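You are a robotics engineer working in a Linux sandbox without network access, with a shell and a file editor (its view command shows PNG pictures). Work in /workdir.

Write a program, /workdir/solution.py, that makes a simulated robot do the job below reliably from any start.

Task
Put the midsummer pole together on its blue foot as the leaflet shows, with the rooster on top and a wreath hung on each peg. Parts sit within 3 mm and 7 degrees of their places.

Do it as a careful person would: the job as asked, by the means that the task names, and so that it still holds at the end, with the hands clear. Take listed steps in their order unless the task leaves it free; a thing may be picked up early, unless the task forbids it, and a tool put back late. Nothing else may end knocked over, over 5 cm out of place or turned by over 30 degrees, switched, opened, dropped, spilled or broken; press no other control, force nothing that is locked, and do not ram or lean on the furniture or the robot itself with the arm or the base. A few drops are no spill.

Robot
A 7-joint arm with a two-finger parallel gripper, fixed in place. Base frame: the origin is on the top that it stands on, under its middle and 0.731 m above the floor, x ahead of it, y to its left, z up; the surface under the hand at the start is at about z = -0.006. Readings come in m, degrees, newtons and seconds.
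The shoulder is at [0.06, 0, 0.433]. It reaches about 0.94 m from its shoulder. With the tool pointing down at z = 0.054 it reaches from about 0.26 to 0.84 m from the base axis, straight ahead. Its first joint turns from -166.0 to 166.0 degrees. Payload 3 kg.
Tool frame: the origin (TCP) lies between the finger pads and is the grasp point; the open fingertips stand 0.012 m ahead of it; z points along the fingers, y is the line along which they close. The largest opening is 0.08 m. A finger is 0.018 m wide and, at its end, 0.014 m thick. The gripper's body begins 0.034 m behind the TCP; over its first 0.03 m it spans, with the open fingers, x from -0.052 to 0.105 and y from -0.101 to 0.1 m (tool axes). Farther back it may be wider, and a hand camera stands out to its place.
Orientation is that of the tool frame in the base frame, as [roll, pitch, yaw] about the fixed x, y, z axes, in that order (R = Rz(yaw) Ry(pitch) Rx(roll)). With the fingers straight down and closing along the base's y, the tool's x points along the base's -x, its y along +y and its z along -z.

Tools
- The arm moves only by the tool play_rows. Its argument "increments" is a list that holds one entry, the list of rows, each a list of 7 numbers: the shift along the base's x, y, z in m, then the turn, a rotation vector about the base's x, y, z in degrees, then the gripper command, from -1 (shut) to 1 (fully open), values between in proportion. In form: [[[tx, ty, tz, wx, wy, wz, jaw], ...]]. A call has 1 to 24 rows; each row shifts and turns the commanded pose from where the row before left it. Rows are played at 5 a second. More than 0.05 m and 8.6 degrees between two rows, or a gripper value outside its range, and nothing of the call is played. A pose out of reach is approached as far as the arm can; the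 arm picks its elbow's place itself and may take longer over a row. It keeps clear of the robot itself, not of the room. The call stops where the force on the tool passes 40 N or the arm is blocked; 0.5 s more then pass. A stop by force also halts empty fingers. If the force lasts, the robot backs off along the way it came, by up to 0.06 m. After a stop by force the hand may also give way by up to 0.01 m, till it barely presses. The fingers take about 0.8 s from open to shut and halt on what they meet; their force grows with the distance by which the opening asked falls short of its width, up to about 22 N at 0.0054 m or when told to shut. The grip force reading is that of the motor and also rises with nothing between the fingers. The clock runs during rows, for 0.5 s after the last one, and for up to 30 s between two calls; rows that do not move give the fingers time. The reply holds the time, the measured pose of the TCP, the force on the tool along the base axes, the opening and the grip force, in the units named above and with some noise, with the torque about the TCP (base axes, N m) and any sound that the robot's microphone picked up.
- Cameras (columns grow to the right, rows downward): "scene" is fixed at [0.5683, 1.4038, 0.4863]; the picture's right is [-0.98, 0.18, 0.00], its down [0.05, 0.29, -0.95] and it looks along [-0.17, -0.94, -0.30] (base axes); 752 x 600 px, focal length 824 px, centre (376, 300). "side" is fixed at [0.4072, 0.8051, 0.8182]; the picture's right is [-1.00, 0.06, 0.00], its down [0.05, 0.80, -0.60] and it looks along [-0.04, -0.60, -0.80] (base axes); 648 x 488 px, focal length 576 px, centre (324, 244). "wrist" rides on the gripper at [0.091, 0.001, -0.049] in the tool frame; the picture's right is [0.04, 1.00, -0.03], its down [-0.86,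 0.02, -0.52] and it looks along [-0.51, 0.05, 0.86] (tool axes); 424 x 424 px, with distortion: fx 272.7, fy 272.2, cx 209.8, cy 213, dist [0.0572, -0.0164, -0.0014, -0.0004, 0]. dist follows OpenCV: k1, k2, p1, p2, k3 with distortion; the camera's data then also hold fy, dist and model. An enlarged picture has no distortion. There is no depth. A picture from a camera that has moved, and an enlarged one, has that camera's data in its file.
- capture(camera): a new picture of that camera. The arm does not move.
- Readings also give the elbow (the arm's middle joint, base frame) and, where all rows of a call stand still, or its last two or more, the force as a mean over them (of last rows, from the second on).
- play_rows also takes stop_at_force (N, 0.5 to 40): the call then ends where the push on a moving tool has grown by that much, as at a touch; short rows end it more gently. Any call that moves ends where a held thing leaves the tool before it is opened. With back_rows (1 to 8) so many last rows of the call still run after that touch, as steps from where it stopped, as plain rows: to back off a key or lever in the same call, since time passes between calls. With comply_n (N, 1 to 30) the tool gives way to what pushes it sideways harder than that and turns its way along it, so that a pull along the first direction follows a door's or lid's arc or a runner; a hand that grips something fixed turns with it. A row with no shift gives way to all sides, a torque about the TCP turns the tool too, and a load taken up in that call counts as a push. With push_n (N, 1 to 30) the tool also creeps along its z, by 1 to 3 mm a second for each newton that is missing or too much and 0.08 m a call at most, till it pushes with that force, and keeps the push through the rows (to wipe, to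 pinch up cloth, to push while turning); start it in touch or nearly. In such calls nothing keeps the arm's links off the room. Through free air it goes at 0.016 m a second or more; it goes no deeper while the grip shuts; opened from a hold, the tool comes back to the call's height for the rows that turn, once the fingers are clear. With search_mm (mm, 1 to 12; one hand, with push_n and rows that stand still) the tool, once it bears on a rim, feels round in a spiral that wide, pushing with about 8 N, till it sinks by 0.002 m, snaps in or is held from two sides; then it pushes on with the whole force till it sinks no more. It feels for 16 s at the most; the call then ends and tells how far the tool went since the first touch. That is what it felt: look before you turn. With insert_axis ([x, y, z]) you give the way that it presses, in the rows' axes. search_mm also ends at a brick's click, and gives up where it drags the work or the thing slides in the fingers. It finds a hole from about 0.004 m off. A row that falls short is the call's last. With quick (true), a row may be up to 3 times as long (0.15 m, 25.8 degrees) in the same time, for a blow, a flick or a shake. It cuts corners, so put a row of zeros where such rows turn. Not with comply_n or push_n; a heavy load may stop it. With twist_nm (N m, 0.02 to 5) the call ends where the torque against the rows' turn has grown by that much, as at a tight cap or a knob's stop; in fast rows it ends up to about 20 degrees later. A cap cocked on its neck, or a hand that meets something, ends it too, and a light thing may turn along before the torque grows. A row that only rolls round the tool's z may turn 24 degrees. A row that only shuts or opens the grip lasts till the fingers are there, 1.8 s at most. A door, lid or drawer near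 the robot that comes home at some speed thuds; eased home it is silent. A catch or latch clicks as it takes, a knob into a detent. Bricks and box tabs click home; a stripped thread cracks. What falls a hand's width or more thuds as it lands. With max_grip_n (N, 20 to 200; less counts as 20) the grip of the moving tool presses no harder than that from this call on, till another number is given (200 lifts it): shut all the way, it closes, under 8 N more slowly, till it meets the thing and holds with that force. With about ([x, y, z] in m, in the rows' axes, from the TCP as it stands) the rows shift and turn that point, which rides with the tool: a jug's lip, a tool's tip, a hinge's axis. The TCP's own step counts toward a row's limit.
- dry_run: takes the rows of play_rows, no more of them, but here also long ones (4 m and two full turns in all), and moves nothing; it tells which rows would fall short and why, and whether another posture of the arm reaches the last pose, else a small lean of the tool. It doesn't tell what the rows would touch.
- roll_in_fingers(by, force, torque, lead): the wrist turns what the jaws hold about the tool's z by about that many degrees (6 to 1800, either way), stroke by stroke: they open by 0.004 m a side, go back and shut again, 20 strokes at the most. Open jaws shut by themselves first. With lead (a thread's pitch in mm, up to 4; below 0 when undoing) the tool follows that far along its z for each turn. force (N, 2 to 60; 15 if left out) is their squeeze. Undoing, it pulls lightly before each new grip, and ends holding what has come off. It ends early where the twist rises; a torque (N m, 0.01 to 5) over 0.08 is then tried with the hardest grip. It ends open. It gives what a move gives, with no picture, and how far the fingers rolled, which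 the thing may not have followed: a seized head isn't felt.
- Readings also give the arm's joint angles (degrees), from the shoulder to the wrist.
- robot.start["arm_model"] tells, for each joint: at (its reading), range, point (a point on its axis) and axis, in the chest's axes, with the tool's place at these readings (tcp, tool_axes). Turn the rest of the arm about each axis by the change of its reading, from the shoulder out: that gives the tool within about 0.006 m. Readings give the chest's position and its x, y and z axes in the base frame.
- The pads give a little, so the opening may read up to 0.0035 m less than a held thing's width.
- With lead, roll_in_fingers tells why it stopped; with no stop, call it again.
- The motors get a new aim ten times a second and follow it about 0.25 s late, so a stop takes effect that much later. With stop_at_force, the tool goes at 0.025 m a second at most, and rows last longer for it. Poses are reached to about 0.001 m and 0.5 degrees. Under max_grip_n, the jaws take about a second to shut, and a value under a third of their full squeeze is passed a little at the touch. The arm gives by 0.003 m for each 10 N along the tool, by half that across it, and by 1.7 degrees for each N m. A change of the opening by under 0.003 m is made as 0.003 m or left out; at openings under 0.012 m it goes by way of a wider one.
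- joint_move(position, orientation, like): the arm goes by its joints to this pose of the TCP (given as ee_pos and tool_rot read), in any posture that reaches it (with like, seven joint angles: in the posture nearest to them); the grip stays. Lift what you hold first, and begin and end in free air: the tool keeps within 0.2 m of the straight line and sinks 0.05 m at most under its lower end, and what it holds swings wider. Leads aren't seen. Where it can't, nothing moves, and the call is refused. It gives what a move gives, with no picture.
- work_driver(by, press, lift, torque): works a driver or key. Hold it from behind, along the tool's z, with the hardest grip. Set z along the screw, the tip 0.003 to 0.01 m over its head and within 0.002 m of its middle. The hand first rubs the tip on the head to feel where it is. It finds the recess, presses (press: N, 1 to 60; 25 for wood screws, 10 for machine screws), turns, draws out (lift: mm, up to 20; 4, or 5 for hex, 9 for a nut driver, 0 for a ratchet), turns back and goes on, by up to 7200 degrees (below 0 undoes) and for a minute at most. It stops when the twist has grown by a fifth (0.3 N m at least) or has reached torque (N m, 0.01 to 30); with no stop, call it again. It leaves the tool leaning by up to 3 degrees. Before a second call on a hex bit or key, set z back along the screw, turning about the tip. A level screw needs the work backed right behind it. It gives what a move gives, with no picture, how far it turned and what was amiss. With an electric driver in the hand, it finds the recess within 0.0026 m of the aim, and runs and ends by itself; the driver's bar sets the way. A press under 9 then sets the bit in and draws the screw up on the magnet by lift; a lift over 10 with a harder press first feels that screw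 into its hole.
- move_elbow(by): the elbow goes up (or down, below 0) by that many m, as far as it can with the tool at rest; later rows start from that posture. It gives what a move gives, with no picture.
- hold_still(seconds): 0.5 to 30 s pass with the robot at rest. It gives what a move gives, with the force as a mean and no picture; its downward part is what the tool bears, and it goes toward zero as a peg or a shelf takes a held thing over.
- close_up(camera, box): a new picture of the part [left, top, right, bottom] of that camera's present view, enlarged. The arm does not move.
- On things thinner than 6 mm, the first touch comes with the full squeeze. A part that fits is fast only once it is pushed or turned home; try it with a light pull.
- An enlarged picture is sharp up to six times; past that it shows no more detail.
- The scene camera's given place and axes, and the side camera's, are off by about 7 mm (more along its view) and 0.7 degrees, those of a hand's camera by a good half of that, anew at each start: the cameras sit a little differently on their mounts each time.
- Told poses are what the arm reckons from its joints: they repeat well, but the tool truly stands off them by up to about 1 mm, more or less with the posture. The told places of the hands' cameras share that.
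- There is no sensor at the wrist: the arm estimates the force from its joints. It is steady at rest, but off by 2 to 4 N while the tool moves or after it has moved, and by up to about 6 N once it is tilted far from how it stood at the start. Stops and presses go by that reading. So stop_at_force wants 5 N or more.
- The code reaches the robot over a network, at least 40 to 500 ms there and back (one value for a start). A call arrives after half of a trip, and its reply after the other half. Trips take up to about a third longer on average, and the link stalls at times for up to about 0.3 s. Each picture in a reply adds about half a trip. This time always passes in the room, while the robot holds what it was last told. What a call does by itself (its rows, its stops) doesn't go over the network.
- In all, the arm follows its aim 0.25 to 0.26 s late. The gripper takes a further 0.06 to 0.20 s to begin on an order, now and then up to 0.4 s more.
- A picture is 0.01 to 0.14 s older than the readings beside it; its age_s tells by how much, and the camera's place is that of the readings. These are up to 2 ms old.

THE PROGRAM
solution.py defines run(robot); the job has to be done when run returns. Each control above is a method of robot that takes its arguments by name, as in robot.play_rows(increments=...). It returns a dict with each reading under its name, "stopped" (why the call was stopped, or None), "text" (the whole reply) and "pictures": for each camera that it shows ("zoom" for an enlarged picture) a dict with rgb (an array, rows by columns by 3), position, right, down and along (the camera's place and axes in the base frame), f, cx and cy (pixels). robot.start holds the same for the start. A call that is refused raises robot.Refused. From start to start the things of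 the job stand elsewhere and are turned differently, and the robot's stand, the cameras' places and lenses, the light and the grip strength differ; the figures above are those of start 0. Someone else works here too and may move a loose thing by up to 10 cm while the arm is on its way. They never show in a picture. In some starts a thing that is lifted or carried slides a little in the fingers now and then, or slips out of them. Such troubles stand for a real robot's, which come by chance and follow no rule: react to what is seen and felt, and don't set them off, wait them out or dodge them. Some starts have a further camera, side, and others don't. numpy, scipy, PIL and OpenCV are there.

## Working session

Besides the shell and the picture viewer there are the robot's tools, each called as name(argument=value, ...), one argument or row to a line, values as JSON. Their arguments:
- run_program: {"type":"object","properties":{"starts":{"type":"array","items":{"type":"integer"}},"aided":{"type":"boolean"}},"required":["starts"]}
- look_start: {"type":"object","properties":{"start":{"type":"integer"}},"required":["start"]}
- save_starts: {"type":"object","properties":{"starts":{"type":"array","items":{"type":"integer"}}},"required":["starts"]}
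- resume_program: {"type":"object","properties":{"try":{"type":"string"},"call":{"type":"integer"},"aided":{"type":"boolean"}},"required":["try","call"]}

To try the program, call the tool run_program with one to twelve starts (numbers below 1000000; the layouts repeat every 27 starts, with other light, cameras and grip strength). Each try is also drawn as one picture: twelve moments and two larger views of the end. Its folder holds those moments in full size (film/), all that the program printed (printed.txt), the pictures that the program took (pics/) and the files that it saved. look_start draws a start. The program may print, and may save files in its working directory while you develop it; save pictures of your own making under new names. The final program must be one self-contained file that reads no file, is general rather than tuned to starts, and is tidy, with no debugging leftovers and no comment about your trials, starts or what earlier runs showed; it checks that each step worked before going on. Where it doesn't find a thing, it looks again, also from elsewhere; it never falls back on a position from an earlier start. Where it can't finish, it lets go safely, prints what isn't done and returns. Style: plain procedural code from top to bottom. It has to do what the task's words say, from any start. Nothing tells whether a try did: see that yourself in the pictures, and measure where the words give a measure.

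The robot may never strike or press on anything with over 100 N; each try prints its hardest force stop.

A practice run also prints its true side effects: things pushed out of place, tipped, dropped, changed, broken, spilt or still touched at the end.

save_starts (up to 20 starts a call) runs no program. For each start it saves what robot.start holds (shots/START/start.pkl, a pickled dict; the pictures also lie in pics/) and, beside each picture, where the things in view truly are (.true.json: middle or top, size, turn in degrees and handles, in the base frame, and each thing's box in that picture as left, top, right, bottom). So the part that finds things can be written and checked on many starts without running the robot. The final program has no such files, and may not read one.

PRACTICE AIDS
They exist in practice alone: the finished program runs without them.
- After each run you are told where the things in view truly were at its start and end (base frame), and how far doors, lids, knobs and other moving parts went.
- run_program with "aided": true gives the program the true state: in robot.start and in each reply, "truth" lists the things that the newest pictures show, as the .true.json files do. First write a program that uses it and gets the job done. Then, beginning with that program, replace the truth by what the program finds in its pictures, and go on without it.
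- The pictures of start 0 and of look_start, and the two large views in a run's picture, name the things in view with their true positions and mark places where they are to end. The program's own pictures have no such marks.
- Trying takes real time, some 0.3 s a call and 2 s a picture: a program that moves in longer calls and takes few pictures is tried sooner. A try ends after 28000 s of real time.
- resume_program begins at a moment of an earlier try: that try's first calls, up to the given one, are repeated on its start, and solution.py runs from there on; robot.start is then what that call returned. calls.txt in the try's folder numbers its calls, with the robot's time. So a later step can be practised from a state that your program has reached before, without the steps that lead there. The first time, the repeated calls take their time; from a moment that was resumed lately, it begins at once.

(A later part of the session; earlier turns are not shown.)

```bash
cd /workdir && cat src/g_work.py
```

```text
# ---------------------------------------------------------------- taking a part

# The turns about a part's own axis that a wide view doesn't tell apart.
SPINS = {"pole": range(0, 90, 18), "garland": range(0, 90, 10), "spire": range(0, 90, 18)}


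def refit(w, name, pose, views):
    """Measure a loose part; if it then stands flat on the board or the desk, take it to do so exactly."""
    pose, shares = measure(w, name, pose, views, (5, 5, 4, 3, 3, 8), (2, 1))
    lean = np.degrees(np.cross(pose[:3, 2], UP))
    if np.linalg.norm(lean) < 3:
        upright = turned(pose, middle_of(name, pose), lean)
        height = skin_of(name, upright)[:, 2].min() - w["ground"]
        for level in (0, -BOARD_THICKNESS):
            if abs(height - level) < 0.002:
                return measure(w, name, frame(UP * (level - height)) @ upright, views, (3, 3, 0.4, 0.1, 0.1, 5), (2, 1))
    return pose, shares


def best_fit(w, name, likely, views, turns, spins, tilt):
    """The pose that fits best when sought from each likely one, turned and spun in each of these ways."""
    guesses = [turned(pose, carry(pose, coloured_core(kind_of(name))[1]), turn) @ about("z", spin)
               for pose, turn, spin in product(likely, turns, spins)]
    trials = [measure(w, name, guess, views, (5, 5, 4, tilt, tilt, 8), (8, 4, 2, 1)) for guess in guesses]
    desk = w["ground"] - BOARD_THICKNESS
    pose = max(trials, key=lambda trial: trial[1].mean() - 20 * max(0, desk - skin_of(name, trial[0])[:, 2].min()))[0]
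    return pose @ CROSSBAR_FLIP if name == "crossbar" and pose[2, 2] < -0.3 else pose


def fit_loose(w, name, views):
    """Fit a loose part as it would rest, and if that fails, as if it leant on something."""
    kind, rough = kind_of(name), w["poses"][name]
    spot, spins, turns = carry(rough, coloured_core(kind)[1])[:2], SPINS.get(kind, [0]), (UP * 0, UP * 180)
    likely = [rough] + [pose for _, pose in candidates(w, kind, views, [spot], RESTS[kind])]
    fit = refit(w, name, best_fit(w, name, likely if has_fallen(w, name) else [rough], views, turns, spins, 3), views)
    if fit[1].min() > 0.45:
        return fit
    leaning = best_fit(w, name, [fit[0], *likely], views, product((0, -30, 30), (0, -30, 30), [0]), [0], 15)
    other = refit(w, name, best_fit(w, name, [leaning], views, turns, spins, 8), views)
    return other if other[1].mean() > fit[1].mean() + 0.08 else fit


def locate(w, name):
    """Measure a loose part closely from two sides, and what it may have fallen on; returns the views."""
    kind, rough, views = kind_of(name), w["poses"][name], []
    for _ in range(2):
        go_and_face(w, name, skin_of(name, rough), 0.24 if kind in ("pole", "crossbar") else 0.18, views)
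        views.append(take_view(w, "wrist", skin_of(name, rough), 0.035 if has_fallen(w, name) else 0.014))
    pose, shares = fit_loose(w, name, views)
    if shares.min() < 0.33:
        del w["poses"][name]
        raise Trouble(f"the {name} is not where it was seen")
    w["poses"][name] = pose
    for other in [other for other in w["poses"] if other not in (name, *w["stack"])]:
        if has_fallen(w, name) and apart(w["poses"][other], pose)[0] < 0.07:
            beside, shares = fit_loose(w, other, views)
            if shares.min() > 0.55:
                w["poses"][other] = beside
    return views


def look_again(w, name, views):
    """Add a view of a loose part from where the hand is, and make sure that it is still there."""
    old = w["poses"][name]
    views.append(take_view(w, "wrist", skin_of(name, old)))
    pose, shares = refit(w, name, old, views)
    if shares[-1] < 0.3:
        del w["poses"][name]
        raise Trouble(f"the {name} has been moved")
    w["poses"][name] = pose
    return pose


def settle(w, goal):
    """Creep up on a pose till the readings say that the tool is there."""
    for _ in range(3):
        if within(tool_pose(w), goal, 0.3, 0.25):
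            break
        glide(w, goal, 0.008)


def headroom(points):
    """How far points can rise, up to 5 cm, before they come near the overhang of the robot's stand."""
    low, high = STAND_POINTS.min(0) - 0.014, STAND_POINTS.max(0) + 0.014
    under = np.all((points[:, :2] > low[:2]) & (points[:, :2] < high[:2]), axis=1)
    return (low[2] - points[under, 2]).min(initial=0.05)


def way_out(w, name):
    """The tool's poses by which a gripped part is lifted, and drawn out from under the stand if it lies there."""
    way, points = [tool_pose(w)], obstacles(w)
    way.append(frame(UP * headroom(skin_of(name, w["poses"][name]))) @ way[0])
    outside = [(-np.inf, way[1])]
    for distance, angle in product(np.arange(0, 0.12, 0.01), range(-90, 91, 15)):
        halfway, tool = (frame(about("z", angle)[:3, 0] * distance * share) @ way[1] for share in (0.5, 1))
        if headroom(skin_of(name, tool @ w["grip"])) == 0.05:
            if distance == 0:
                return way
            stops = [(pose, posture(w, pose)) for pose in (halfway, tool, at(0, 0, 60) @ tool)]
            if all(joints is not None for _, joints in stops):
                outside.append((min(room(w, *stop, points) for stop in stops) - 0.1 * distance, tool))
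    return way + [max(outside, key=lambda entry: entry[0])[1]]


def close_on(w, name, hold, width, rough=False):
    """Shut the fingers on a part, which they centre between them."""
    set_opening(w, 0)
    if not (0.004 if rough else width - 0.0045) < w["reading"]["width"] < width + 0.0025:
        raise Trouble(f"the fingers did not get the {name} squarely")
    change = inverse(tool_pose(w)) @ w["poses"][name] @ hold
    centred = frame(change[:3, 3] * (1, 0, 1), turn_between(np.eye(4), change) * (0, 1, 0))
    w["grip"] = w["first grip"] = centred @ inverse(hold)
    w["held"], w["held width"] = name, w["reading"]["width"]


def grasp(w, name, plan, views):
    """Bring the fingers round a loose part, looking at it again on the way, and shut them."""
    hold = inverse(w["poses"][name]) @ plan["take"]
    clear = max(skin_of(name, w["poses"][name])[:, 2].max() + 0.012, w["ground"] + 0.035)
    rise = frame(UP * min(0.05, clear - hand_heights(plan["take"], 0).min()))
    opening = opening_for(plan["take"], plan["width"], obstacles(w, but=name))
    w["failed grips"].append(plan["take"])
    set_opening(w, max(opening, 0.04))
    travel(w, rise @ plan["take"], wary=inside_board(w, middle_of(name, w["poses"][name])) < 0.02)
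    tool = look_again(w, name, views) @ hold
    set_opening(w, opening)
    glide(w, rise @ tool)
    try:
        if not glide(w, tool, 0.004, stop_at_force=7):
            settle(w, look_again(w, name, views) @ hold)
        elif apart(tool_pose(w), tool)[0] > 2.5 * MM:
            raise Trouble(f"the hand met something on its way to the {name}")
        close_on(w, name, hold, plan["width"], rough="shift" in plan)
    except Trouble:
        set_opening(w, opening)
        glide(w, rise @ tool, 0.006)
        raise
    w["failed grips"].pop()


def lift(w, name):
    """Lift the gripped part, and mark the holder that it leaves on the board."""
    if name not in ("garland", "crossbar", *w["picked"]):
        points = thinned(skin_of(name, w["poses"][name]), 5 * MM)
        points = points[points[:, 2] < w["ground"] + 0.02]
        w["fittings"] = np.vstack([w["fittings"], *[points + step for step in discs((0.008, 0), corners=6)]])
    way = w["picked"][name] = way_out(w, name)
    if glide(w, way[1], 0.004, stop_at_force=7):
        set_down(w, way[:2])
        raise Trouble(f"the {name} stuck when it was lifted")
    for tool in way[2:]:
        glide(w, tool, 0.006)


def set_down(w, way):
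    """Set the held part down from the end of a way out, gone backward."""
    name = w["held"]
    for tool in way[-2::-1]:
        glide(w, tool, 0.003, stop_at_force=7)
    w["held"], w["poses"][name] = None, tool_pose(w) @ w["grip"]
    set_opening(w, released(w["held width"]))
    glide(w, way[1], 0.006)


def pick(w, name):
    """Grip a loose part so that it can be put on, and lift it; one that lies too awkwardly is moved first."""
    views = locate(w, name)
    plan = plan_grip(w, name)
    if plan["cost"] == np.inf:
        plan = plan_shift(w, name)
    if plan["cost"] == np.inf:
        del w["poses"][name]
        raise Trouble(f"there is no way to grip the {name}")
    grip, w["turn"] = inverse(plan["take"]) @ w["poses"][name], None
    grasp(w, name, plan, views)
    if "shift" in plan:
        lift(w, name)
        way = [frame(UP * rise) @ plan["shift"] @ w["picked"][name][0] for rise in (0, 0.05)]
        travel(w, way[-1])
        set_down(w, way)
        raise Trouble(f"the {name} had to be laid handier")
    w["grip"] = w["first grip"] = plan["swivel"] @ w["grip"]
    w["turn"] = inverse(seat_of(w, name) @ way_in(name)[-1]) @ plan["put"] @ plan["swivel"] @ grip
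    lift(w, name)


def put_back(w):
    """Set the held part down where it was taken from, to take it another way next time."""
    way = w["picked"][w["held"]]
    w["failed grips"].append(way[0] if w["turn"] is None else tool_for(w, w["held"], way_in(w["held"])[-1]))
    travel(w, way[-1])
    set_down(w, way)


def take_off(w, name):
    """Grip a part that sits badly and draw it off again."""
    hold, width = plan_regrip(w, name)
    tool = w["poses"][name] @ hold
    set_opening(w, width + 0.01)
    travel(w, tool @ at(0, 0, -45))
    try:
        glide(w, tool, 0.004, stop_at_force=7)
        close_on(w, name, hold, width)
    except Trouble:
        set_opening(w, width + 0.01)
        glide(w, tool @ at(0, 0, -45), 0.006)
        raise
    w["stack"].remove(name)
    w["turn"] = np.eye(4)
    if kind_of(name) == "wreath":
        glide(w, tool_for(w, name, way_in(name)[1]), 0.003)
        sight(w, name)
        settle(w, tool_for(w, name, way_in(name)[1]))
    shift = (seat_of(w, name) @ clear_of_seat(name) - tool_pose(w) @ w["grip"])[:3, 3]
    glide(w, frame(shift) @ tool_pose(w), 0.003)


# ---------------------------------------------------------------- lining it up

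# How far (degrees) a part that is held by round faces may have tipped, and spun about its own axis.
ROUND = {"pole": (0.2, 2), "garland": (1.5, 5), "spire": (0.2, 2), "rooster": (2.5, 2), "wreath": (2.5, 0.1)}
# How a part may have slid between the pads: along x and z (mm), and about y (degrees).
SLIDES = [at(x, 0, z) @ about("y", angle) for x, z, angle in product((0, -6, 6), (0, -6, 6), (0, -12, 12))]


def fit_stack(w, views, start, spread, reaches):
    """Fit the foot and what is on it to one view or two, from the given poses on.

    spread: the foot's shift (3) and turn, the pole's lean (2), the crossbar's tilt and turn, and the
    shift (3) and roll of the first of two cameras. Returns that camera's correction, and how well each view fits.
    """
    w["poses"].update(start)
    foot = start["foot"]
    entries = [{**with_others(w, view, name), "name": name, "eye": eye(w, view), "off": view is not views[-1]}
               for name in start for view in views]

    def fitted(x, name):
        sways = kind_of(name) in ("crossbar", "wreath")
        pose = turned(inverse(foot) @ start[name], UP * 0.15, np.r_[0, x[6:8]] * sways)
        pose = turned(pose, SEATS["pole"][1][:3, 3], np.r_[x[4:6], 0] * (name != "foot"))
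        return foot @ frame(x[:3] * MM, UP * x[3]) @ pose

    def slack(x):
        return frame(x[8:11] * MM, UP * x[11])

    x, shares = fit_outline(entries, lambda x, entry: slack(x * entry["off"]) @ entry["eye"] @ fitted(x, entry["name"]),
                            spread, reaches)
    if shares.max() < 0.55:
        raise FootMoved("the foot is not where it was")
    w["poses"].update({name: fitted(x, name) for name in start})
    return inverse(slack(x)), shares.reshape(-1, len(views)).max(0)


def sight_stack(w, name, views):
    """Correct the seat by the hand's camera and the fixed camera by the seat, or drop its view if that is blocked."""
    start = {other: w["inspected"][other] for other in w["stack"]}
    sway, reaches = (1, (8, 5, 3, 2, 1, 1)) if kind_of(name) == "wreath" else (0.25, (5, 3, 2, 1, 1))
    spread = [1, 1, 0.5, 0.3] + [sway] * 4 + [2.5, 2.5, 0.5, 0.2]
    fix, shares = fit_stack(w, views, start, spread, reaches)
    if shares[0] >= 0.55:
        w["fixes"]["scene"] = w["fixes"]["scene"] @ fix
    else:
        del views[0]
        fit_stack(w, views, start, spread, reaches)


def held_by_flats(w):
    flats = {"pole": w["held width"] < 0.01, "crossbar": True, "rooster": abs(w["grip"][1, 1]) > 0.9}
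    return flats.get(w["held"], False)


def sight_grip(w, name, views):
    """Measure how the held part sits between the pads."""
    entries = [{**with_others(w, view, name), "eye": eye(w, view) @ view["tool"]} for view in views]
    tip, spin = (0.2, 0.5) if held_by_flats(w) else ROUND[kind_of(name)]
    guesses = [slide @ w["first grip"] for slide in SLIDES]
    guesses += [w["first grip"] @ about("z", times * spin) for times in (-4, -2, 2, 4)]
    trials = []
    for guess in guesses:
        def grip(x):
            return frame(x[:3] * MM, x[3:6]) @ guess @ about("z", x[6])

        x, shares = fit_outline(entries, lambda x, entry: entry["eye"] @ grip(x),
                                (1.5, 0.3, 1.5, tip, 2, tip, spin), (5, 3, 2, 1, 1))
        edge_on = kind_of(name) == "wreath" and w["held width"] < 0.02 and not shares[:-1].any()
        head_start = 0 if trials else 0.3 if edge_on else 0.08
        trials.append((shares[-1] + 0.5 * shares[:-1].sum() + head_start, shares, grip(x)))
        if len(trials) == 1 and shares[-1] > 0.65 and np.abs(x[:6]).max() < 2.5:
            break
    best = max(trials, key=lambda trial: trial[0])
    if best[1][-1] < 0.35 and best[1].mean() < 0.45:
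        raise Trouble(f"the {name} is askew in the fingers")
    w["grip"] = best[2]
    if best is not trials[0]:
        w["first grip"] = best[2]


def joint_views(w, name):
    """Pictures of the held part and of the place where it meets its seat."""
    bounds = ((-18, 18), (-18, 18), (-35, 25)) if SEATS[name][2] else ((-28, 28), (-30, 18), (-20, 35))
    joint = carry(seat_of(w, name) @ at(0, 0, SEATS[name][2]), block(*bounds) * MM)
    points = np.vstack([joint, skin_of(name, tool_pose(w) @ w["grip"])])
    return [take_view(w, camera, points) for camera in w["cameras"]]


def sight(w, name):
    """Measure the seat and the held part; once more if that has slid and so hides other things."""
    views = joint_views(w, name)
    for _ in range(2):
        before = w["grip"]
        sight_stack(w, name, views)
        sight_grip(w, name, views)
        if within(before, w["grip"], 3, 4):
            break


def tool_for(w, name, stage):
    """The tool's pose that has the held part at a stage of its way in."""
    return seat_of(w, name) @ stage @ w["turn"] @ inverse(w["grip"])


def line_up(w, name):
    """Bring the held part to just before its seat, measuring both till they are in line."""
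    entry, clear = way_in(name)[0], clear_of_seat(name)
    hides_seat = kind_of(name) not in ("garland", "wreath")
    besides = [tool_for(w, name, clear) @ at(0, y, 0) for y in ((35, -35, 0) if hides_seat else (0,))]
    travel(w, next((tool for tool in besides[:-1] if route_to(w, tool)), besides[-1]))
    sight(w, name)
    glide(w, tool_for(w, name, clear), 0.01)
    for _ in range(3):
        settle(w, tool_for(w, name, entry))
        sight(w, name)
        if apart(tool_pose(w), tool_for(w, name, entry))[0] < 1.5 * MM:
            break
    settle(w, tool_for(w, name, entry))


# ---------------------------------------------------------------- putting it on

# Where (mm) to try next when a part catches on an edge.
NUDGES = [(0, 0)] * 2 + [*discs((0.6, 0), corners=6)[:, :2], *discs((1.2, 0), corners=8)[:, :2]]


def short_of_seat(w, name):
    """How far (mm) the held part still is above its place."""
    return (inverse(seat_of(w, name)) @ tool_pose(w) @ w["grip"])[2, 3] / MM


def ease_down(w, name, height, stride):
    """Lower the held part to a height (mm) over its place, or onto that; tells whether it got there."""
    for nudge in NUDGES:
        goal = frame(UP * (height - short_of_seat(w, name)) * MM) @ tool_pose(w)
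        if not glide(w, goal, stride * MM, stop_at_force=6.5):
            return height > 0
        caught = short_of_seat(w, name)
        if caught < 2.5:
            return True
        glide(w, tool_for(w, name, at(0, 0, caught + 2)), MM)
        if not any(nudge):
            sight(w, name)
        settle(w, tool_for(w, name, at(*nudge, caught + 2)))
    return False


def slide_on(w, name):
    """Lower the held part onto its seat, slowly past each edge, and press it home."""
    depth = SEATS[name][2]
    on = ease_down(w, name, depth - 4, 0.8)
    if on and name == "garland" and ease_down(w, name, SHOULDER_OF_POLE + 4, 2.5):
        sight(w, name)
        settle(w, tool_for(w, name, at(0, 0, SHOULDER_OF_POLE + 4)))
        if not ease_down(w, name, SHOULDER_OF_POLE - 3, 0.8):
            return
    if not (on and ease_down(w, name, 3, 2.5) and ease_down(w, name, -5, 0.8)):
        glide(w, tool_for(w, name, clear_of_seat(name)), 0.004)
        raise FootMoved(f"the {name} did not go on")
    play(w, [(0, 0, -MM, 0, 0, 0)] * 4 + [np.zeros(6)] * 2 + [(0, 0, 1.8 * MM, 0, 0, 0)] * 2)


def hang(w, name):
    """Pass the held wreath over its peg's head and lower it onto the peg."""
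    for stage in way_in(name)[1:]:
        glide(w, tool_for(w, name, stage), 0.003)
    settle(w, tool_for(w, name, way_in(name)[-1]))


def let_go(w):
    name, w["held"] = w["held"], None
    w["poses"][name] = tool_pose(w) @ w["grip"]
    w["stack"].append(name)
    set_opening(w, released(w["held width"]))
    glide(w, tool_pose(w) @ at(0, 0, -45), 0.006)


# ---------------------------------------------------------------- checking the work

# How far each part may be from its place: sideways and up (mm), tilted and turned (degrees).
PLAY = {"pole": (0.5, 0.3, 0.15, 0.3), "garland": (1, 1, 1, 4), "crossbar": (1, 1, 0.7, 3),
        "spire": (0.7, 1, 0.3, 3), "rooster": (1, 1, 1, 5), "wreath": (3, 2, 3, 5)}


def place_of(w, name):
    return seat_of(w, name) @ RESTS[kind_of(name)][0][0]


def misplacement(w, name):
    """How far (mm and degrees) a part is from its place."""
    pose = inverse(place_of(w, name)) @ w["poses"][name]
    if kind_of(name) == "wreath":
        return np.linalg.norm(pose[:3, 3]) / MM, np.degrees(np.arccos(min(1, abs(pose[2, 2]))))
    return np.linalg.norm(pose[:3, 3]) / MM, min(apart(pose, turn)[1] for turn in ALIKE[name])


def sits_well(w, name):
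    """Whether a part is within the tolerance: well within it, unless it has been put on anew twice."""
    if name == "first wreath" and "second wreath" not in w["stack"]:  # the pole leans till both hang
        return np.all(misplacement(w, name) < np.array([3.5, 6]))
    return np.all(misplacement(w, name) < np.array([2.5, 5] if w["tries"].count(name) < 2 else [3, 7]))


def wrong_ways(name):
    """How a part may have come to sit on its seat, other than as it should."""
    if kind_of(name) == "wreath":
        return [at(0, y, 0) @ about("z", angle) @ about("x", 90) for y, angle in product((-6, 3), (0, -20, 20))]
    spins = {"garland": range(10, 90, 10), "rooster": range(15, 360, 15)}.get(name, [])
    return [at(0, 0, z) for z in range(5, SEATS[name][2] + 3, 5)] + [about("z", angle) for angle in spins]


def stack_up(w):
    """Take all that is on the foot to be just in its place."""
    for name in w["stack"][1:]:
        w["poses"][name] = place_of(w, name)


def inspect(w, name):
    """Look at a part on the foot from two sides and measure all that are on it; tells how well each fits."""
    own, views = skin_of(name, w["poses"][name]), []
    whole = np.vstack([skin_of(other, w["poses"][other]) for other in w["stack"]])
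    for _ in range(2):
        go_and_face(w, name, own, 0.22, views)
        if not views and not w["held"]:
            set_opening(w, 0.08)
        views += [take_view(w, "wrist", points, 0.012) for points in (whole, own)]
    stack_up(w)
    start, seen = {other: w["poses"][other] for other in w["stack"]}, {}
    fix, shares = fit_stack(w, views[::2], start, (3, 3, 0.3, 2, 1, 1, 1, 1, 0.8, 0.8, 0.8, 0.1), (8, 5, 3, 2, 1, 1))
    if shares.min() < 0.45:
        raise FootMoved("the foot was moved between two looks")
    for view in views[:2]:
        view["told"] = view["told"] @ fix
    for other in w["stack"][1:]:
        aside, up, tilt, turn = PLAY[kind_of(other)]
        pictures, spread = views[other == name::2], (aside, aside, up, tilt, tilt, turn)
        trials = [measure(w, other, w["poses"][other], pictures, spread)]
        if other == name and trials[0][1].mean() < 0.55:
            trials += [measure(w, name, seat_of(w, name) @ way, pictures, spread) for way in wrong_ways(name)]
        if other != "pole" or name == "pole":
            best = max(trials, key=lambda trial: trial[1].mean() + 0.04 * (trial is trials[0]))
            w["poses"][other], seen[other] = best
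    w["inspected"] = dict(w["poses"])
    return seen


def straighten(w, name):
    """Square up a part, and the pole under it, by shutting the fingers on it where it should be."""
    stack_up(w)
    hold, width = plan_regrip(w, name)
    tool = w["poses"][name] @ hold
    opening = width + np.clip(hand_gaps(tool, width, obstacles(w, but=name))[0], 0.01, 0.024)
    set_opening(w, opening)
    travel(w, tool @ at(0, 0, -45))
    if not glide(w, tool, 0.004, stop_at_force=7):
        set_opening(w, 0)
        set_opening(w, opening)
    glide(w, tool @ at(0, 0, -45), 0.006)


def check(w, name):
    """Make sure that a part sits as it should, and that the loose ones on top still do."""
    seen = inspect(w, name)
    for other in w["done"][4:]:
        if seen[other].max() > 0 and not (seen[other].max() > 0.4 and sits_well(w, other)):
            w["done"].remove(other)
    if seen[name].mean() < 0.4:
        w["stack"].remove(name)
        del w["poses"][name]
        raise Trouble(f"the {name} is not on its seat")
    if not sits_well(w, name):
        w["tries"].append(name)
        take_off(w, name)
        raise Trouble(f"the {name} did not sit well")
    if len(w["done"]) == len(SEATS) - 1 and w["tries"].count("straighten") < 2:
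        for part, limit, handle in (("crossbar", 3.5, "crossbar"), ("pole", 0.7, "rooster")):
            if misplacement(w, part)[1] > limit:
                w["tries"].append("straighten")
                straighten(w, handle)
                raise Trouble(f"the {part} was not straight")
    w["done"].append(name)
    w["failed grips"] = []


# ---------------------------------------------------------------- the job

def mount(w, name):
    """Put one part on, going on from wherever it is now, and check the result."""
    if name not in w["poses"]:
        take_stock(w)
    if name not in w["poses"]:
        if name not in w["picked"]:
            raise Trouble(f"the {name} was not found")
        w["poses"][name] = place_of(w, name)
        w["stack"].append(name)
    if name not in w["stack"]:
        if not w["held"]:
            if name == "crossbar":
                choose_facing(w)
            w["inspected"] = dict(w["poses"])
            pick(w, name)
        line_up(w, name)
        (slide_on if SEATS[name][2] else hang)(w, name)
        let_go(w)
    check(w, name)


def find_foot_again(w):
    """Follow the foot, with what stands on it, to where it has been moved."""
    glide(w, above(w, tool_pose(w), SAFE_HEIGHT), 0.02)
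    views = []
    for _ in range(3):
        go_and_face(w, "foot", w["poses"]["foot"][None, :3, 3], 0.42, views)
        views.append(take_view(w, "wrist"))
    follow_foot(w, views)
    inspect(w, "foot")


def next_step(w):
    if not w["cameras"]:
        get_bearings(w)
    elif w["foot lost"]:
        find_foot_again(w)
        w["foot lost"] = False
    elif w["held"] and (w["fumbles"] >= 3 or w["turn"] is None):
        put_back(w)
    else:
        mount(w, w["held"] or next(name for name in SEATS if name not in w["done"]))


def withdraw(w):
    """Set down what is still held and take the hand up, clear of the work."""
    try:
        if w["held"]:
            put_back(w)
        travel(w, above(w, tool_pose(w), SAFE_HEIGHT + 0.09))
    except Trouble:
        if w["held"]:
            w["held"] = None
            glide(w, frame(UP * (w["ground"] - tool_pose(w)[2, 3])) @ tool_pose(w), 0.004, stop_at_force=7)
            set_opening(w, released(w["held width"]))
        glide(w, above(w, tool_pose(w), SAFE_HEIGHT), 0.01)


def new_world(robot):
    """All that the program knows, as it stands at the start."""
    start = robot.start
    return {"robot": robot, "reading": start, "opening": 0.08, "chance": np.random.default_rng(0),
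            "mount": inverse(pose_read(start)) @ told_pose(start["pictures"]["wrist"]),
            "fixes": {"scene": np.eye(4), "wrist": np.eye(4)}, "cameras": [],
            "leaflet": np.zeros((0, 3)), "tray": np.zeros((0, 3)), "touched": np.zeros((0, 3)),
            "ground": 0.0, "poses": {}, "held": None, "stack": ["foot"], "done": [],
            "picked": {}, "tries": [], "failed grips": [], "fumbles": 0, "foot lost": False}


def run(robot):
    w, troubles = new_world(robot), 0
    while len(w["done"]) < len(SEATS) and troubles < 14:
        try:
            next_step(w)
            w["fumbles"] = 0
        except (Trouble, robot.Refused) as trouble:
            print(f"Trying again: {trouble}.")
            troubles += 1
            w["foot lost"] |= isinstance(trouble, FootMoved)
            w["fumbles"] = w["fumbles"] + 1 if w["held"] else 0
    withdraw(w)
    missing = [name for name in SEATS if name not in w["done"]]
    print(f"Not done: the {', the '.join(missing)}." if missing else "The midsummer pole is put together.")
```

```bash
cd /workdir && cat src/b_vision.py src/c_arm.py
```

```text
# ---------------------------------------------------------------- fitting outlines to pictures

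GREEN, BLUE, GOLD, DARK, WARM = range(5)
# For each paint: the colour map that falls at its outline, and how true that outline is (mm).
PAINTS = {"green": (GREEN, 0.15), "leafy": (GREEN, 0.5), "blue": (BLUE, 0.2), "gold": (GOLD, 0.2),
          "hole": (DARK, 0.15), "wood": (WARM, 0.25), "plain": (-1, 0.2)}


def colour_maps(rgb):
    """How green, blue, golden, dark and warm each pixel is."""
    r, g, b = np.moveaxis(np.asarray(rgb, np.float32), -1, 0)
    level = np.maximum(np.maximum(r, g), b) + 15
    return np.stack([np.clip((g - np.maximum(r, b)) / level / 0.2, 0, 1),
                     np.clip(np.minimum(b - r, 3 * (b - g)) / level / 0.45, 0, 1),
                     np.clip((np.minimum(r, g) - b - 2 * np.maximum(g - r, 0)) / level / 0.6, 0, 1),
                     -0.6 * np.log(level),
                     np.clip((r - g) / level / 0.3, -1, 1)], axis=-1)


def pixels(view, points):
    """Where points, given in the camera's own frame, lie in its picture."""
    return view["centre"] + view["f"] * points[..., :2] / np.maximum(points[..., 2:], 0.01)


def in_picture(view, spots, border=0.0):
    size = np.array(view["rgb"].shape[1::-1])
    return np.all((spots >= border) & (spots <= size - 1 - border), axis=-1)


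def ray_entry(piece, origin, rays):
    """At what multiple of each ray a convex piece is entered; infinite if it is missed."""
    entry = np.full(len(rays), np.inf)
    middle = piece["points"].mean(0)
    radius = np.linalg.norm(piece["points"] - middle, axis=1).max()
    toward = middle - origin
    near = toward @ toward - (rays @ toward) ** 2 / (rays ** 2).sum(1) < radius ** 2
    if near.any():
        slope = rays[near] @ piece["planes"][:, :3].T + 1e-12
        t = -(piece["planes"][:, :3] @ origin + piece["planes"][:, 3]) / slope
        first, last = np.where(slope < 0, t, 0).max(1), np.where(slope > 0, t, np.inf).min(1)
        entry[near] = np.where(first < last, first, np.inf)
    return entry


def outline(view, kind, pose, others):
    """Samples along the visible outline of a part; all poses are in the camera's frame."""
    samples = []
    for index, piece in enumerate(SOLIDS[kind]):
        spots = pixels(view, carry(pose, piece["points"]))
        ring = cv2.convexHull(spots.astype(np.float32), returnPoints=False)[:, 0]
        if cv2.contourArea(spots[ring].astype(np.float32)) < 4:
            continue
        after = np.roll(ring, -1)
        sides = spots[after] - spots[ring]
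        lengths = np.linalg.norm(sides, axis=1)
        ends = np.cumsum(lengths)
        way = np.arange(1, ends[-1], 5.0)
        side = np.searchsorted(ends, way)
        share = ((ends[side] - way) / lengths[side])[:, None]
        points = share * piece["points"][ring[side]] + (1 - share) * piece["points"][after[side]]
        normals = sides[side][:, ::-1] * (1, -1) / lengths[side, None]
        samples.append(np.c_[points, normals, np.tile((index, *PAINTS[piece["paint"]]), (len(way), 1))])
    samples = np.vstack(samples + [np.zeros((0, 8))])
    samples = samples[in_picture(view, pixels(view, carry(pose, samples[:, :3])), 3)]
    points = carry(pose, samples[:, :3])
    outward = np.c_[samples[:, 3:5], np.zeros(len(samples))]
    rays = np.vstack([points - 0.4 * MM * outward, points + 0.7 * MM * outward])
    ahead = 1 - 2.5 * MM / np.linalg.norm(points, axis=1)
    keep = np.ones(len(samples), bool)
    for number, (solids, place) in enumerate([(SOLIDS[kind], pose), *others]):
        origin, local = inverse(place)[:3, 3], rays @ place[:3, :3]
        for index, piece in enumerate(solids):
            if piece["planes"] is not None:
                inner, outer = ray_entry(piece, origin, local).reshape(2, -1)
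                colour = PAINTS[piece["paint"]][0]
                merged = np.isfinite(outer) & (samples[:, 6] == colour) & (colour >= 0)
                own = (samples[:, 5] == index) & (number == 0)
                keep &= own | ~(merged | (np.minimum(inner, outer) < ahead))
    return samples[keep]


def edges_across(view, spots, normals, colours, reach):
    """Offsets (pixels) and strengths of the edges that cross each sample's normal."""
    step = max(0.7, reach / 14)
    offsets = np.arange(-16, 17) * step
    image = cv2.GaussianBlur(view["rgb"].astype(np.float32), (0, 0), 0.7 * step)
    strip = 0
    for aside in (-1.5, 0, 1.5):
        line = (spots + aside * normals[:, ::-1] * (1, -1))[:, None] + offsets[:, None] * normals[:, None]
        strip = strip + cv2.remap(image, line.astype(np.float32), None, cv2.INTER_LINEAR,
                                  borderMode=cv2.BORDER_REPLICATE) / 3
    change = np.linalg.norm(strip[:, 2:] - strip[:, :-2], axis=2) / 60
    tint = colour_maps(strip)[np.arange(len(spots)), :, colours]
    fall = np.maximum(tint[:, :-2] - tint[:, 2:], 0) * 3
    response = np.where(colours[:, None] < 0, 1.5 * change, np.sqrt(change * fall))
    left, middle, right = response[:, :-2], response[:, 1:-1], response[:, 2:]
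    peak = (middle > left) & (middle >= right)
    shift = np.where(peak, 0.5 * (left - right) / np.minimum(left - 2 * middle + right, -1e-9), 0)
    return offsets[2:-2] + shift * step, peak * middle ** 2 / (middle ** 2 + 0.3 ** 2)


def fit_outline(views, placed, spread, reaches):
    """Fit the numbers x of placed(x, view), the part's pose in each view's camera frame.

    spread holds how far each number may be from zero, reaches how far (mm) edges are sought in
    each round. Returns x and, for each view, the share of the outline that lies on edges.
    """
    spread = np.array(spread, float)
    x = np.zeros(len(spread))
    for reach in reaches:
        shares, terms = np.zeros(len(views)), []
        for number, view in enumerate(views):
            pose = placed(x * spread, view)
            samples = outline(view, view["kind"], pose, view["others"])
            if len(samples) < 10:
                continue
            points, normals = samples[:, :3], samples[:, 3:5]
            spots = pixels(view, carry(pose, points))
            scale = view["f"] * MM / np.median(carry(pose, points)[:, 2])
            moved = [pixels(view, carry(placed((x + d) * spread, view), points)) for d in 0.01 * np.eye(len(x))]
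            slopes = ((moved - spots) * normals).sum(2).T / 0.01
            offsets, strengths = edges_across(view, spots, normals, samples[:, 6].astype(int), reach * scale)
            terms.append((number, slopes, offsets, strengths, np.hypot(0.5, samples[:, 7] * scale), reach * scale))
        step = np.zeros(len(x))
        for narrowing in (0.6, 0.5, 0.4, 0.3, 0.2, 0.15):
            matrix, vector = np.eye(len(x)), -x
            for number, slopes, offsets, strengths, noise, span in terms:
                window = np.hypot(narrowing * span, 1.5 * noise)
                votes = strengths * np.exp(-0.5 * ((offsets - (slopes @ step)[:, None]) / window[:, None]) ** 2)
                best = np.arange(len(votes)), votes.argmax(1)
                weights = votes[best] / (noise ** 2 + (0.05 * span) ** 2) * min(1, 30 / len(votes))
                matrix = matrix + slopes.T @ (slopes * weights[:, None])
                vector = vector + slopes.T @ (weights * offsets[best])
                shares[number] = votes[best].sum() / (len(votes) + 4)
            step = np.linalg.solve(matrix, vector)
        x = x + step
    return x * spread, shares


# ---------------------------------------------------------------- the arm: reach and clearance

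SHOULDER = np.array([0.06, 0.0])
STAND = solid("plain", block((-205, 160), (-135, 230), (65, 103)))
STAND_POINTS = np.array([(x, y, z) for x in np.linspace(-205, 160, 25) for y in np.linspace(-135, 230, 25)
                         for z in (65, 103)]) * MM
SAFE_HEIGHT = 0.33
FINGER = np.array([[(-9, 9), (0, 14.5), (-6, 12)], [(-9, 9), (5, 20), (-14, -6)], [(-11, 11), (8, 26), (-34, -14)]])
HAND = np.array([[(-21, 21), (-102, 102), (-105, -34)], [(-53, -20), (-20, 20), (-85, -43)],
                 [(72, 112), (-20, 20), (-88, -43)], [(20, 80), (-8, 8), (-100, -70)],
                 [(-46, 85), (-88, 105), (-148, -100)], [(-47, 47), (-47, 47), (-280, -148)]])
FINGERS = 2 * len(FINGER)


def hand_boxes(opening):
    """The hand as boxes (mm, tool frame), the fingers first."""
    finger = FINGER + np.array([[0], [opening / MM / 2], [0]])
    return np.vstack([finger, np.sort(finger * [[1], [-1], [1]]), HAND])


def box_distances(boxes, points):
    """The least distance (m) of each box to points that are given in the boxes' frame."""
    boxes, points = boxes.astype(np.float32), np.ascontiguousarray(points.T / MM, np.float32)
    x, y, z = (np.maximum(boxes[:, axis, :1] - points[axis], points[axis] - boxes[:, axis, 1:]) for axis in range(3))
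    outside = np.sqrt(np.maximum(x, 0) ** 2 + np.maximum(y, 0) ** 2 + np.maximum(z, 0) ** 2)
    return (outside + np.minimum(np.maximum(np.maximum(x, y), z), 0)).min(1, initial=100.0) * MM


def arm_chain(w, joints):
    """The tool's pose, and a point and the axis of each joint, at these joint angles."""
    model = w["robot"].start["arm_model"]
    pose, points, axes = frame(w["robot"].start["chest position"]), [], []
    for axis, point, change in zip(np.array(model["axis"]), model["point"], joints - model["at"]):
        points.append(carry(pose, point))
        axes.append(pose[:3, :3] @ axis)
        turn = frame(turn=axis * change)
        turn[:3, 3] = point - turn[:3, :3] @ point
        pose = pose @ turn
    tool = frame(model["tcp"])
    tool[:3, :3] = np.transpose(model["tool_axes"])
    return pose @ tool, np.array(points), np.array(axes)


def posture(w, pose, caution=1.0):
    """Joint angles with the elbow up that reach a pose, or None; caution scales what is kept in reserve."""
    limits = np.array(w["robot"].start["arm_model"]["range"])
    wrist = carry(pose, (0, 0, -0.21))[:2] - SHOULDER
    if np.linalg.norm(wrist) < 0.205 + 0.03 * caution:
        return None
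    azimuth = np.degrees(np.arctan2(wrist[1], wrist[0]))
    heading = np.degrees(np.arctan2(pose[0, 1] + pose[1, 0], pose[0, 0] - pose[1, 1]))
    middle = limits[6].mean()
    joints = np.array([azimuth, 20, 0, 135, 0, 25, (azimuth - heading - middle) % 360 - 180 + middle])
    freedom = np.array([1, 1, 0.1, 1, 1, 1, 1])
    for _ in range(25):
        tool, points, axes = arm_chain(w, joints)
        error = np.r_[pose[:3, 3] - tool[:3, 3], 0.3 * np.radians(turn_between(tool, pose))]
        if np.linalg.norm(error) < 3e-4:
            spare = np.minimum(joints - limits[:, 0], limits[:, 1] - joints)
            roomy = np.all(spare > caution * np.array([8, 8, 8, 3, 8, 6, 10])) and joints[3] > 15 + 20 * caution
            return joints if roomy else None
        slopes = np.vstack([np.cross(axes, tool[:3, 3] - points).T, 0.3 * axes.T]) * freedom
        change = np.degrees(freedom * (slopes.T @ np.linalg.solve(slopes @ slopes.T + 1e-4 * np.eye(6), error)))
        joints = joints + change * min(1, 25 / np.abs(change).max())
    return None


def obstacles(w, but=None):
    """Points on everything known that the hand must not touch."""
    return np.vstack([STAND_POINTS, w["leaflet"], w["tray"], w["touched"], *[
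        skin_of(name, pose) for name, pose in w["poses"].items() if name not in (but, w["held"])]])


def hand_gaps(tool, opening, points):
    """The room left by the points round the fingers, and round the rest of the hand."""
    gaps = box_distances(hand_boxes(opening), carry(inverse(tool), points))
    return gaps[:FINGERS].min(), gaps[FINGERS:].min()


def hand_corners(tool):
    return carry(tool, HAND[:, range(3), list(product((0, 1), repeat=3))].reshape(-1, 3) * MM)


def hand_heights(tools, opening):
    """How high the lowest corner of each of the hand's boxes is, at one pose of the tool or many."""
    return (hand_boxes(opening) * MM * tools[..., None, 2, :3, None]).min(-1).sum(-1) + tools[..., None, 2, 3]


def forearm_gap(w, joints, points):
    """The room left by the points round the wrist and forearm, taken as a row of balls."""
    _, places, axes = arm_chain(w, joints)
    wrist, back, aside = places[5], -axes[4], axes[5]
    balls = [(wrist, 0.058), (wrist + 0.04 * aside, 0.058), (wrist + 0.08 * aside, 0.056),
             (wrist + 0.09 * aside + 0.07 * back, 0.04), (wrist + 0.08 * aside + 0.13 * back, 0.04),
             (wrist + 0.05 * aside + 0.18 * back, 0.056), (wrist + 0.23 * back, 0.065)]
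    return min(np.linalg.norm(points - middle, axis=1).min() - radius for middle, radius in balls)


def off_strip(w, points):
    """How far points lie beside the middle of the strip where the parts are."""
    a, b = w["strip"]
    along = np.clip((points[:, :2] - a) @ (b - a) / ((b - a) @ (b - a) + 1e-9), 0, 1)
    return np.linalg.norm(points[:, :2] - a - along[:, None] * (b - a), axis=1)


def overreach(w, tool):
    """How deep the hand dips into the unchecked room beside that strip."""
    points = hand_corners(tool)
    return max(0.0, (np.minimum(3.5 * (off_strip(w, points) - 0.15), 0.29) - (points[:, 2] - w["ground"])).max())


def room(w, tool, joints, points):
    """The least room round the hand, the forearm and what is held."""
    gap = min(*hand_gaps(tool, w["reading"]["width"], points), forearm_gap(w, joints, points),
              hand_heights(tool, w["reading"]["width"]).min() - w["ground"] - 0.015)
    if w["held"]:
        pose, shape = tool @ w["grip"], SKIN[kind_of(w["held"])]
        bounds = np.c_[shape.min(0), shape.max(0)][None] / MM
        gap = min(gap, box_distances(bounds, carry(inverse(pose), points))[0],
                  carry(pose, shape)[:, 2].min() - w["ground"] - 0.015)
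    return gap


# ---------------------------------------------------------------- moving

class Trouble(Exception):
    """A step did not work out."""


class FootMoved(Trouble):
    """The foot was not seen where it stood before."""


def pose_read(reading):
    pose = frame(reading["ee_pos"])
    pose[:3, :3] = Rotation.from_euler("xyz", reading["tool_rot"], degrees=True).as_matrix()
    return pose


def tool_pose(w):
    return pose_read(w["reading"])


def note(w, reading):
    """Keep the newest readings, and notice when the held part is gone."""
    w["reading"] = reading
    if w["held"] and reading["width"] < 0.5 * w["held width"]:
        name, w["held"] = w["held"], None
        del w["poses"][name]
        glide(w, above(w, tool_pose(w), tool_pose(w)[2, 3] + 0.05), 0.01)
        raise Trouble(f"the {name} slipped out of the fingers")


def play(w, steps, **options):
    """Play rows of shift and turn with the present grip; returns why they stopped, if they did."""
    rows = [[*map(float, step), w["opening"] / 0.04 - 1] for step in steps]
    for first in range(0, len(rows), 24):
        note(w, w["robot"].play_rows(increments=[rows[first:first + 24]], **options))
        if w["reading"]["stopped"]:
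            break
    return w["reading"]["stopped"]


def rows_between(start, goal, stride):
    whole = np.r_[goal[:3, 3] - start[:3, 3], turn_between(start, goal)]
    count = int(max(np.linalg.norm(whole[:3]) / stride, np.linalg.norm(whole[3:]) / 6)) + 1
    return [whole / count] * count


def glide(w, goal, stride=0.015, **options):
    """Move the tool straight to a pose."""
    return play(w, rows_between(tool_pose(w), goal, stride) + [np.zeros(6)], **options)


def set_opening(w, opening):
    w["opening"] = float(np.clip(opening, 0, 0.08))
    play(w, np.zeros((2, 6)))


def above(w, pose, height):
    """A reachable pose at that height over the given one, shifted or rolled if need be."""
    outward = np.r_[pose[:2, 3] - SHOULDER, 0]
    for shift, roll in product((0, 0.03, -0.03, 0.06, -0.06, 0.1, -0.1, 0.15, 0.2), (0, 25, -25)):
        way = outward / np.linalg.norm(outward) * shift + UP * max(0, height - pose[2, 3])
        high = frame(way) @ pose @ about("z", roll)
        if posture(w, high) is not None:
            return high
    return pose


def leg_is_clear(w, leg, points, ends, margin):
    """Whether the arm keeps a margin between two postures; near its tight ends less will do."""
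    steps = int((np.abs(leg[1] - leg[0]) / (2, 2, 3, 2, 6, 6, 8)).max()) + 3
    for joints in np.linspace(*leg, steps)[1:]:
        tool = arm_chain(w, joints)[0]
        wanted = min(margin, *[gap - 0.004 + 0.1 * apart(tool, pose)[0] for pose, gap, _ in ends])
        if room(w, tool, joints, points) < wanted or overreach(w, tool) > max(dip for _, _, dip in ends) + 0.03:
            return False
    return True


def route_to(w, goal):
    """Poses and postures that lead to a pose over whatever stands in the way; none if there is no way."""
    points = thinned(obstacles(w), 6 * MM)
    stops = [(tool_pose(w), np.array(w["reading"]["joint angles"], float)), (goal, posture(w, goal, 0.2))]
    if stops[1][1] is None:
        return []
    ends = [(pose, room(w, pose, joints, points), overreach(w, pose)) for pose, joints in stops]
    if leg_is_clear(w, (stops[0][1], stops[1][1]), points, ends, 0.03):
        return stops[1:]
    trees, chance = [[[stop]] for stop in stops], w["chance"]
    for turn, height, side in product(range(30), (0.14, 0.22, SAFE_HEIGHT, SAFE_HEIGHT + 0.1, 0, 0.09), (0, 1)):
        path = trees[side][chance.integers(len(trees[side])) if turn % 2 else 0]
        (pose, joints), margin = path[-1], max(0.008, 0.03 - 0.003 * turn)
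        x, y, angle = chance.normal(0, (0.04, 0.04, 20)) * (turn > 0)
        via = above(w, frame((x, y, 0)) @ turned(pose, pose[:3, 3], UP * angle), height)
        path = path + [(via, posture(w, via))]
        if path[-1][1] is not None and leg_is_clear(w, (joints, path[-1][1]), points, ends, margin):
            trees[side].append(path)
            for other in trees[1 - side][:6]:
                if leg_is_clear(w, (path[-1][1], other[-1][1]), points, ends, margin):
                    return other[1:] + path[::-1] if side else path[1:] + other[::-1]
    return []


def travel(w, goal, wary=False):
    """Go to a pose by the joints, in steps so short that the arm keeps to the checked way."""
    route = route_to(w, goal)
    if not route:
        raise Trouble("there is no clear way")
    for pose, end in route:
        start = np.array(w["reading"]["joint angles"], float)
        steps = int((np.abs(end - start) / (18, 18, 20, 18, 30, 30, 40)).max()) + 1
        stops = [(arm_chain(w, joints)[0], joints) for joints in np.linspace(start, end, steps + 1)[1:-1]]
        for tool, joints in stops + [(pose, end)]:
            if wary and overreach(w, tool) > 0.02:
                feel_way(w, tool)
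            swing(w, tool, joints)


def feel_way(w, goal):
    """Go slowly into unchecked room; if stopped twice at one place, back off and mark that as taken."""
    start, stops = tool_pose(w), []
    while len(stops) < 2 or (len(stops) < 6 and not within(*stops[-2:], 6, 3)):
        if not play(w, np.repeat(rows_between(tool_pose(w), goal, 0.01), 2, axis=0) / 2, stop_at_force=9):
            return
        stops.append(tool_pose(w))
    corners = hand_corners(stops[-1])
    aside = off_strip(w, corners)
    outermost = corners[aside > aside.max() - 0.03]
    w["touched"] = np.vstack([w["touched"], *[outermost + UP * rise for rise in np.arange(-0.1, 0.05, 0.02)]])
    glide(w, start)
    raise Trouble("the hand touched something beside the board")


def swing(w, pose, joints):
    if np.abs(joints - w["reading"]["joint angles"]).max() < 8 and within(tool_pose(w), pose, 1, 1):
        return
    angles = Rotation.from_matrix(pose[:3, :3]).as_euler("xyz", degrees=True)
    try:
        note(w, w["robot"].joint_move(position=pose[:3, 3].tolist(), orientation=angles.tolist(), like=joints.tolist()))
    except w["robot"].Refused:
        glide(w, pose, 0.025)
    if w["reading"]["stopped"] or apart(tool_pose(w), pose)[0] > 0.01:
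        raise Trouble(f"a move fell short ({w['reading']['stopped']})")
```

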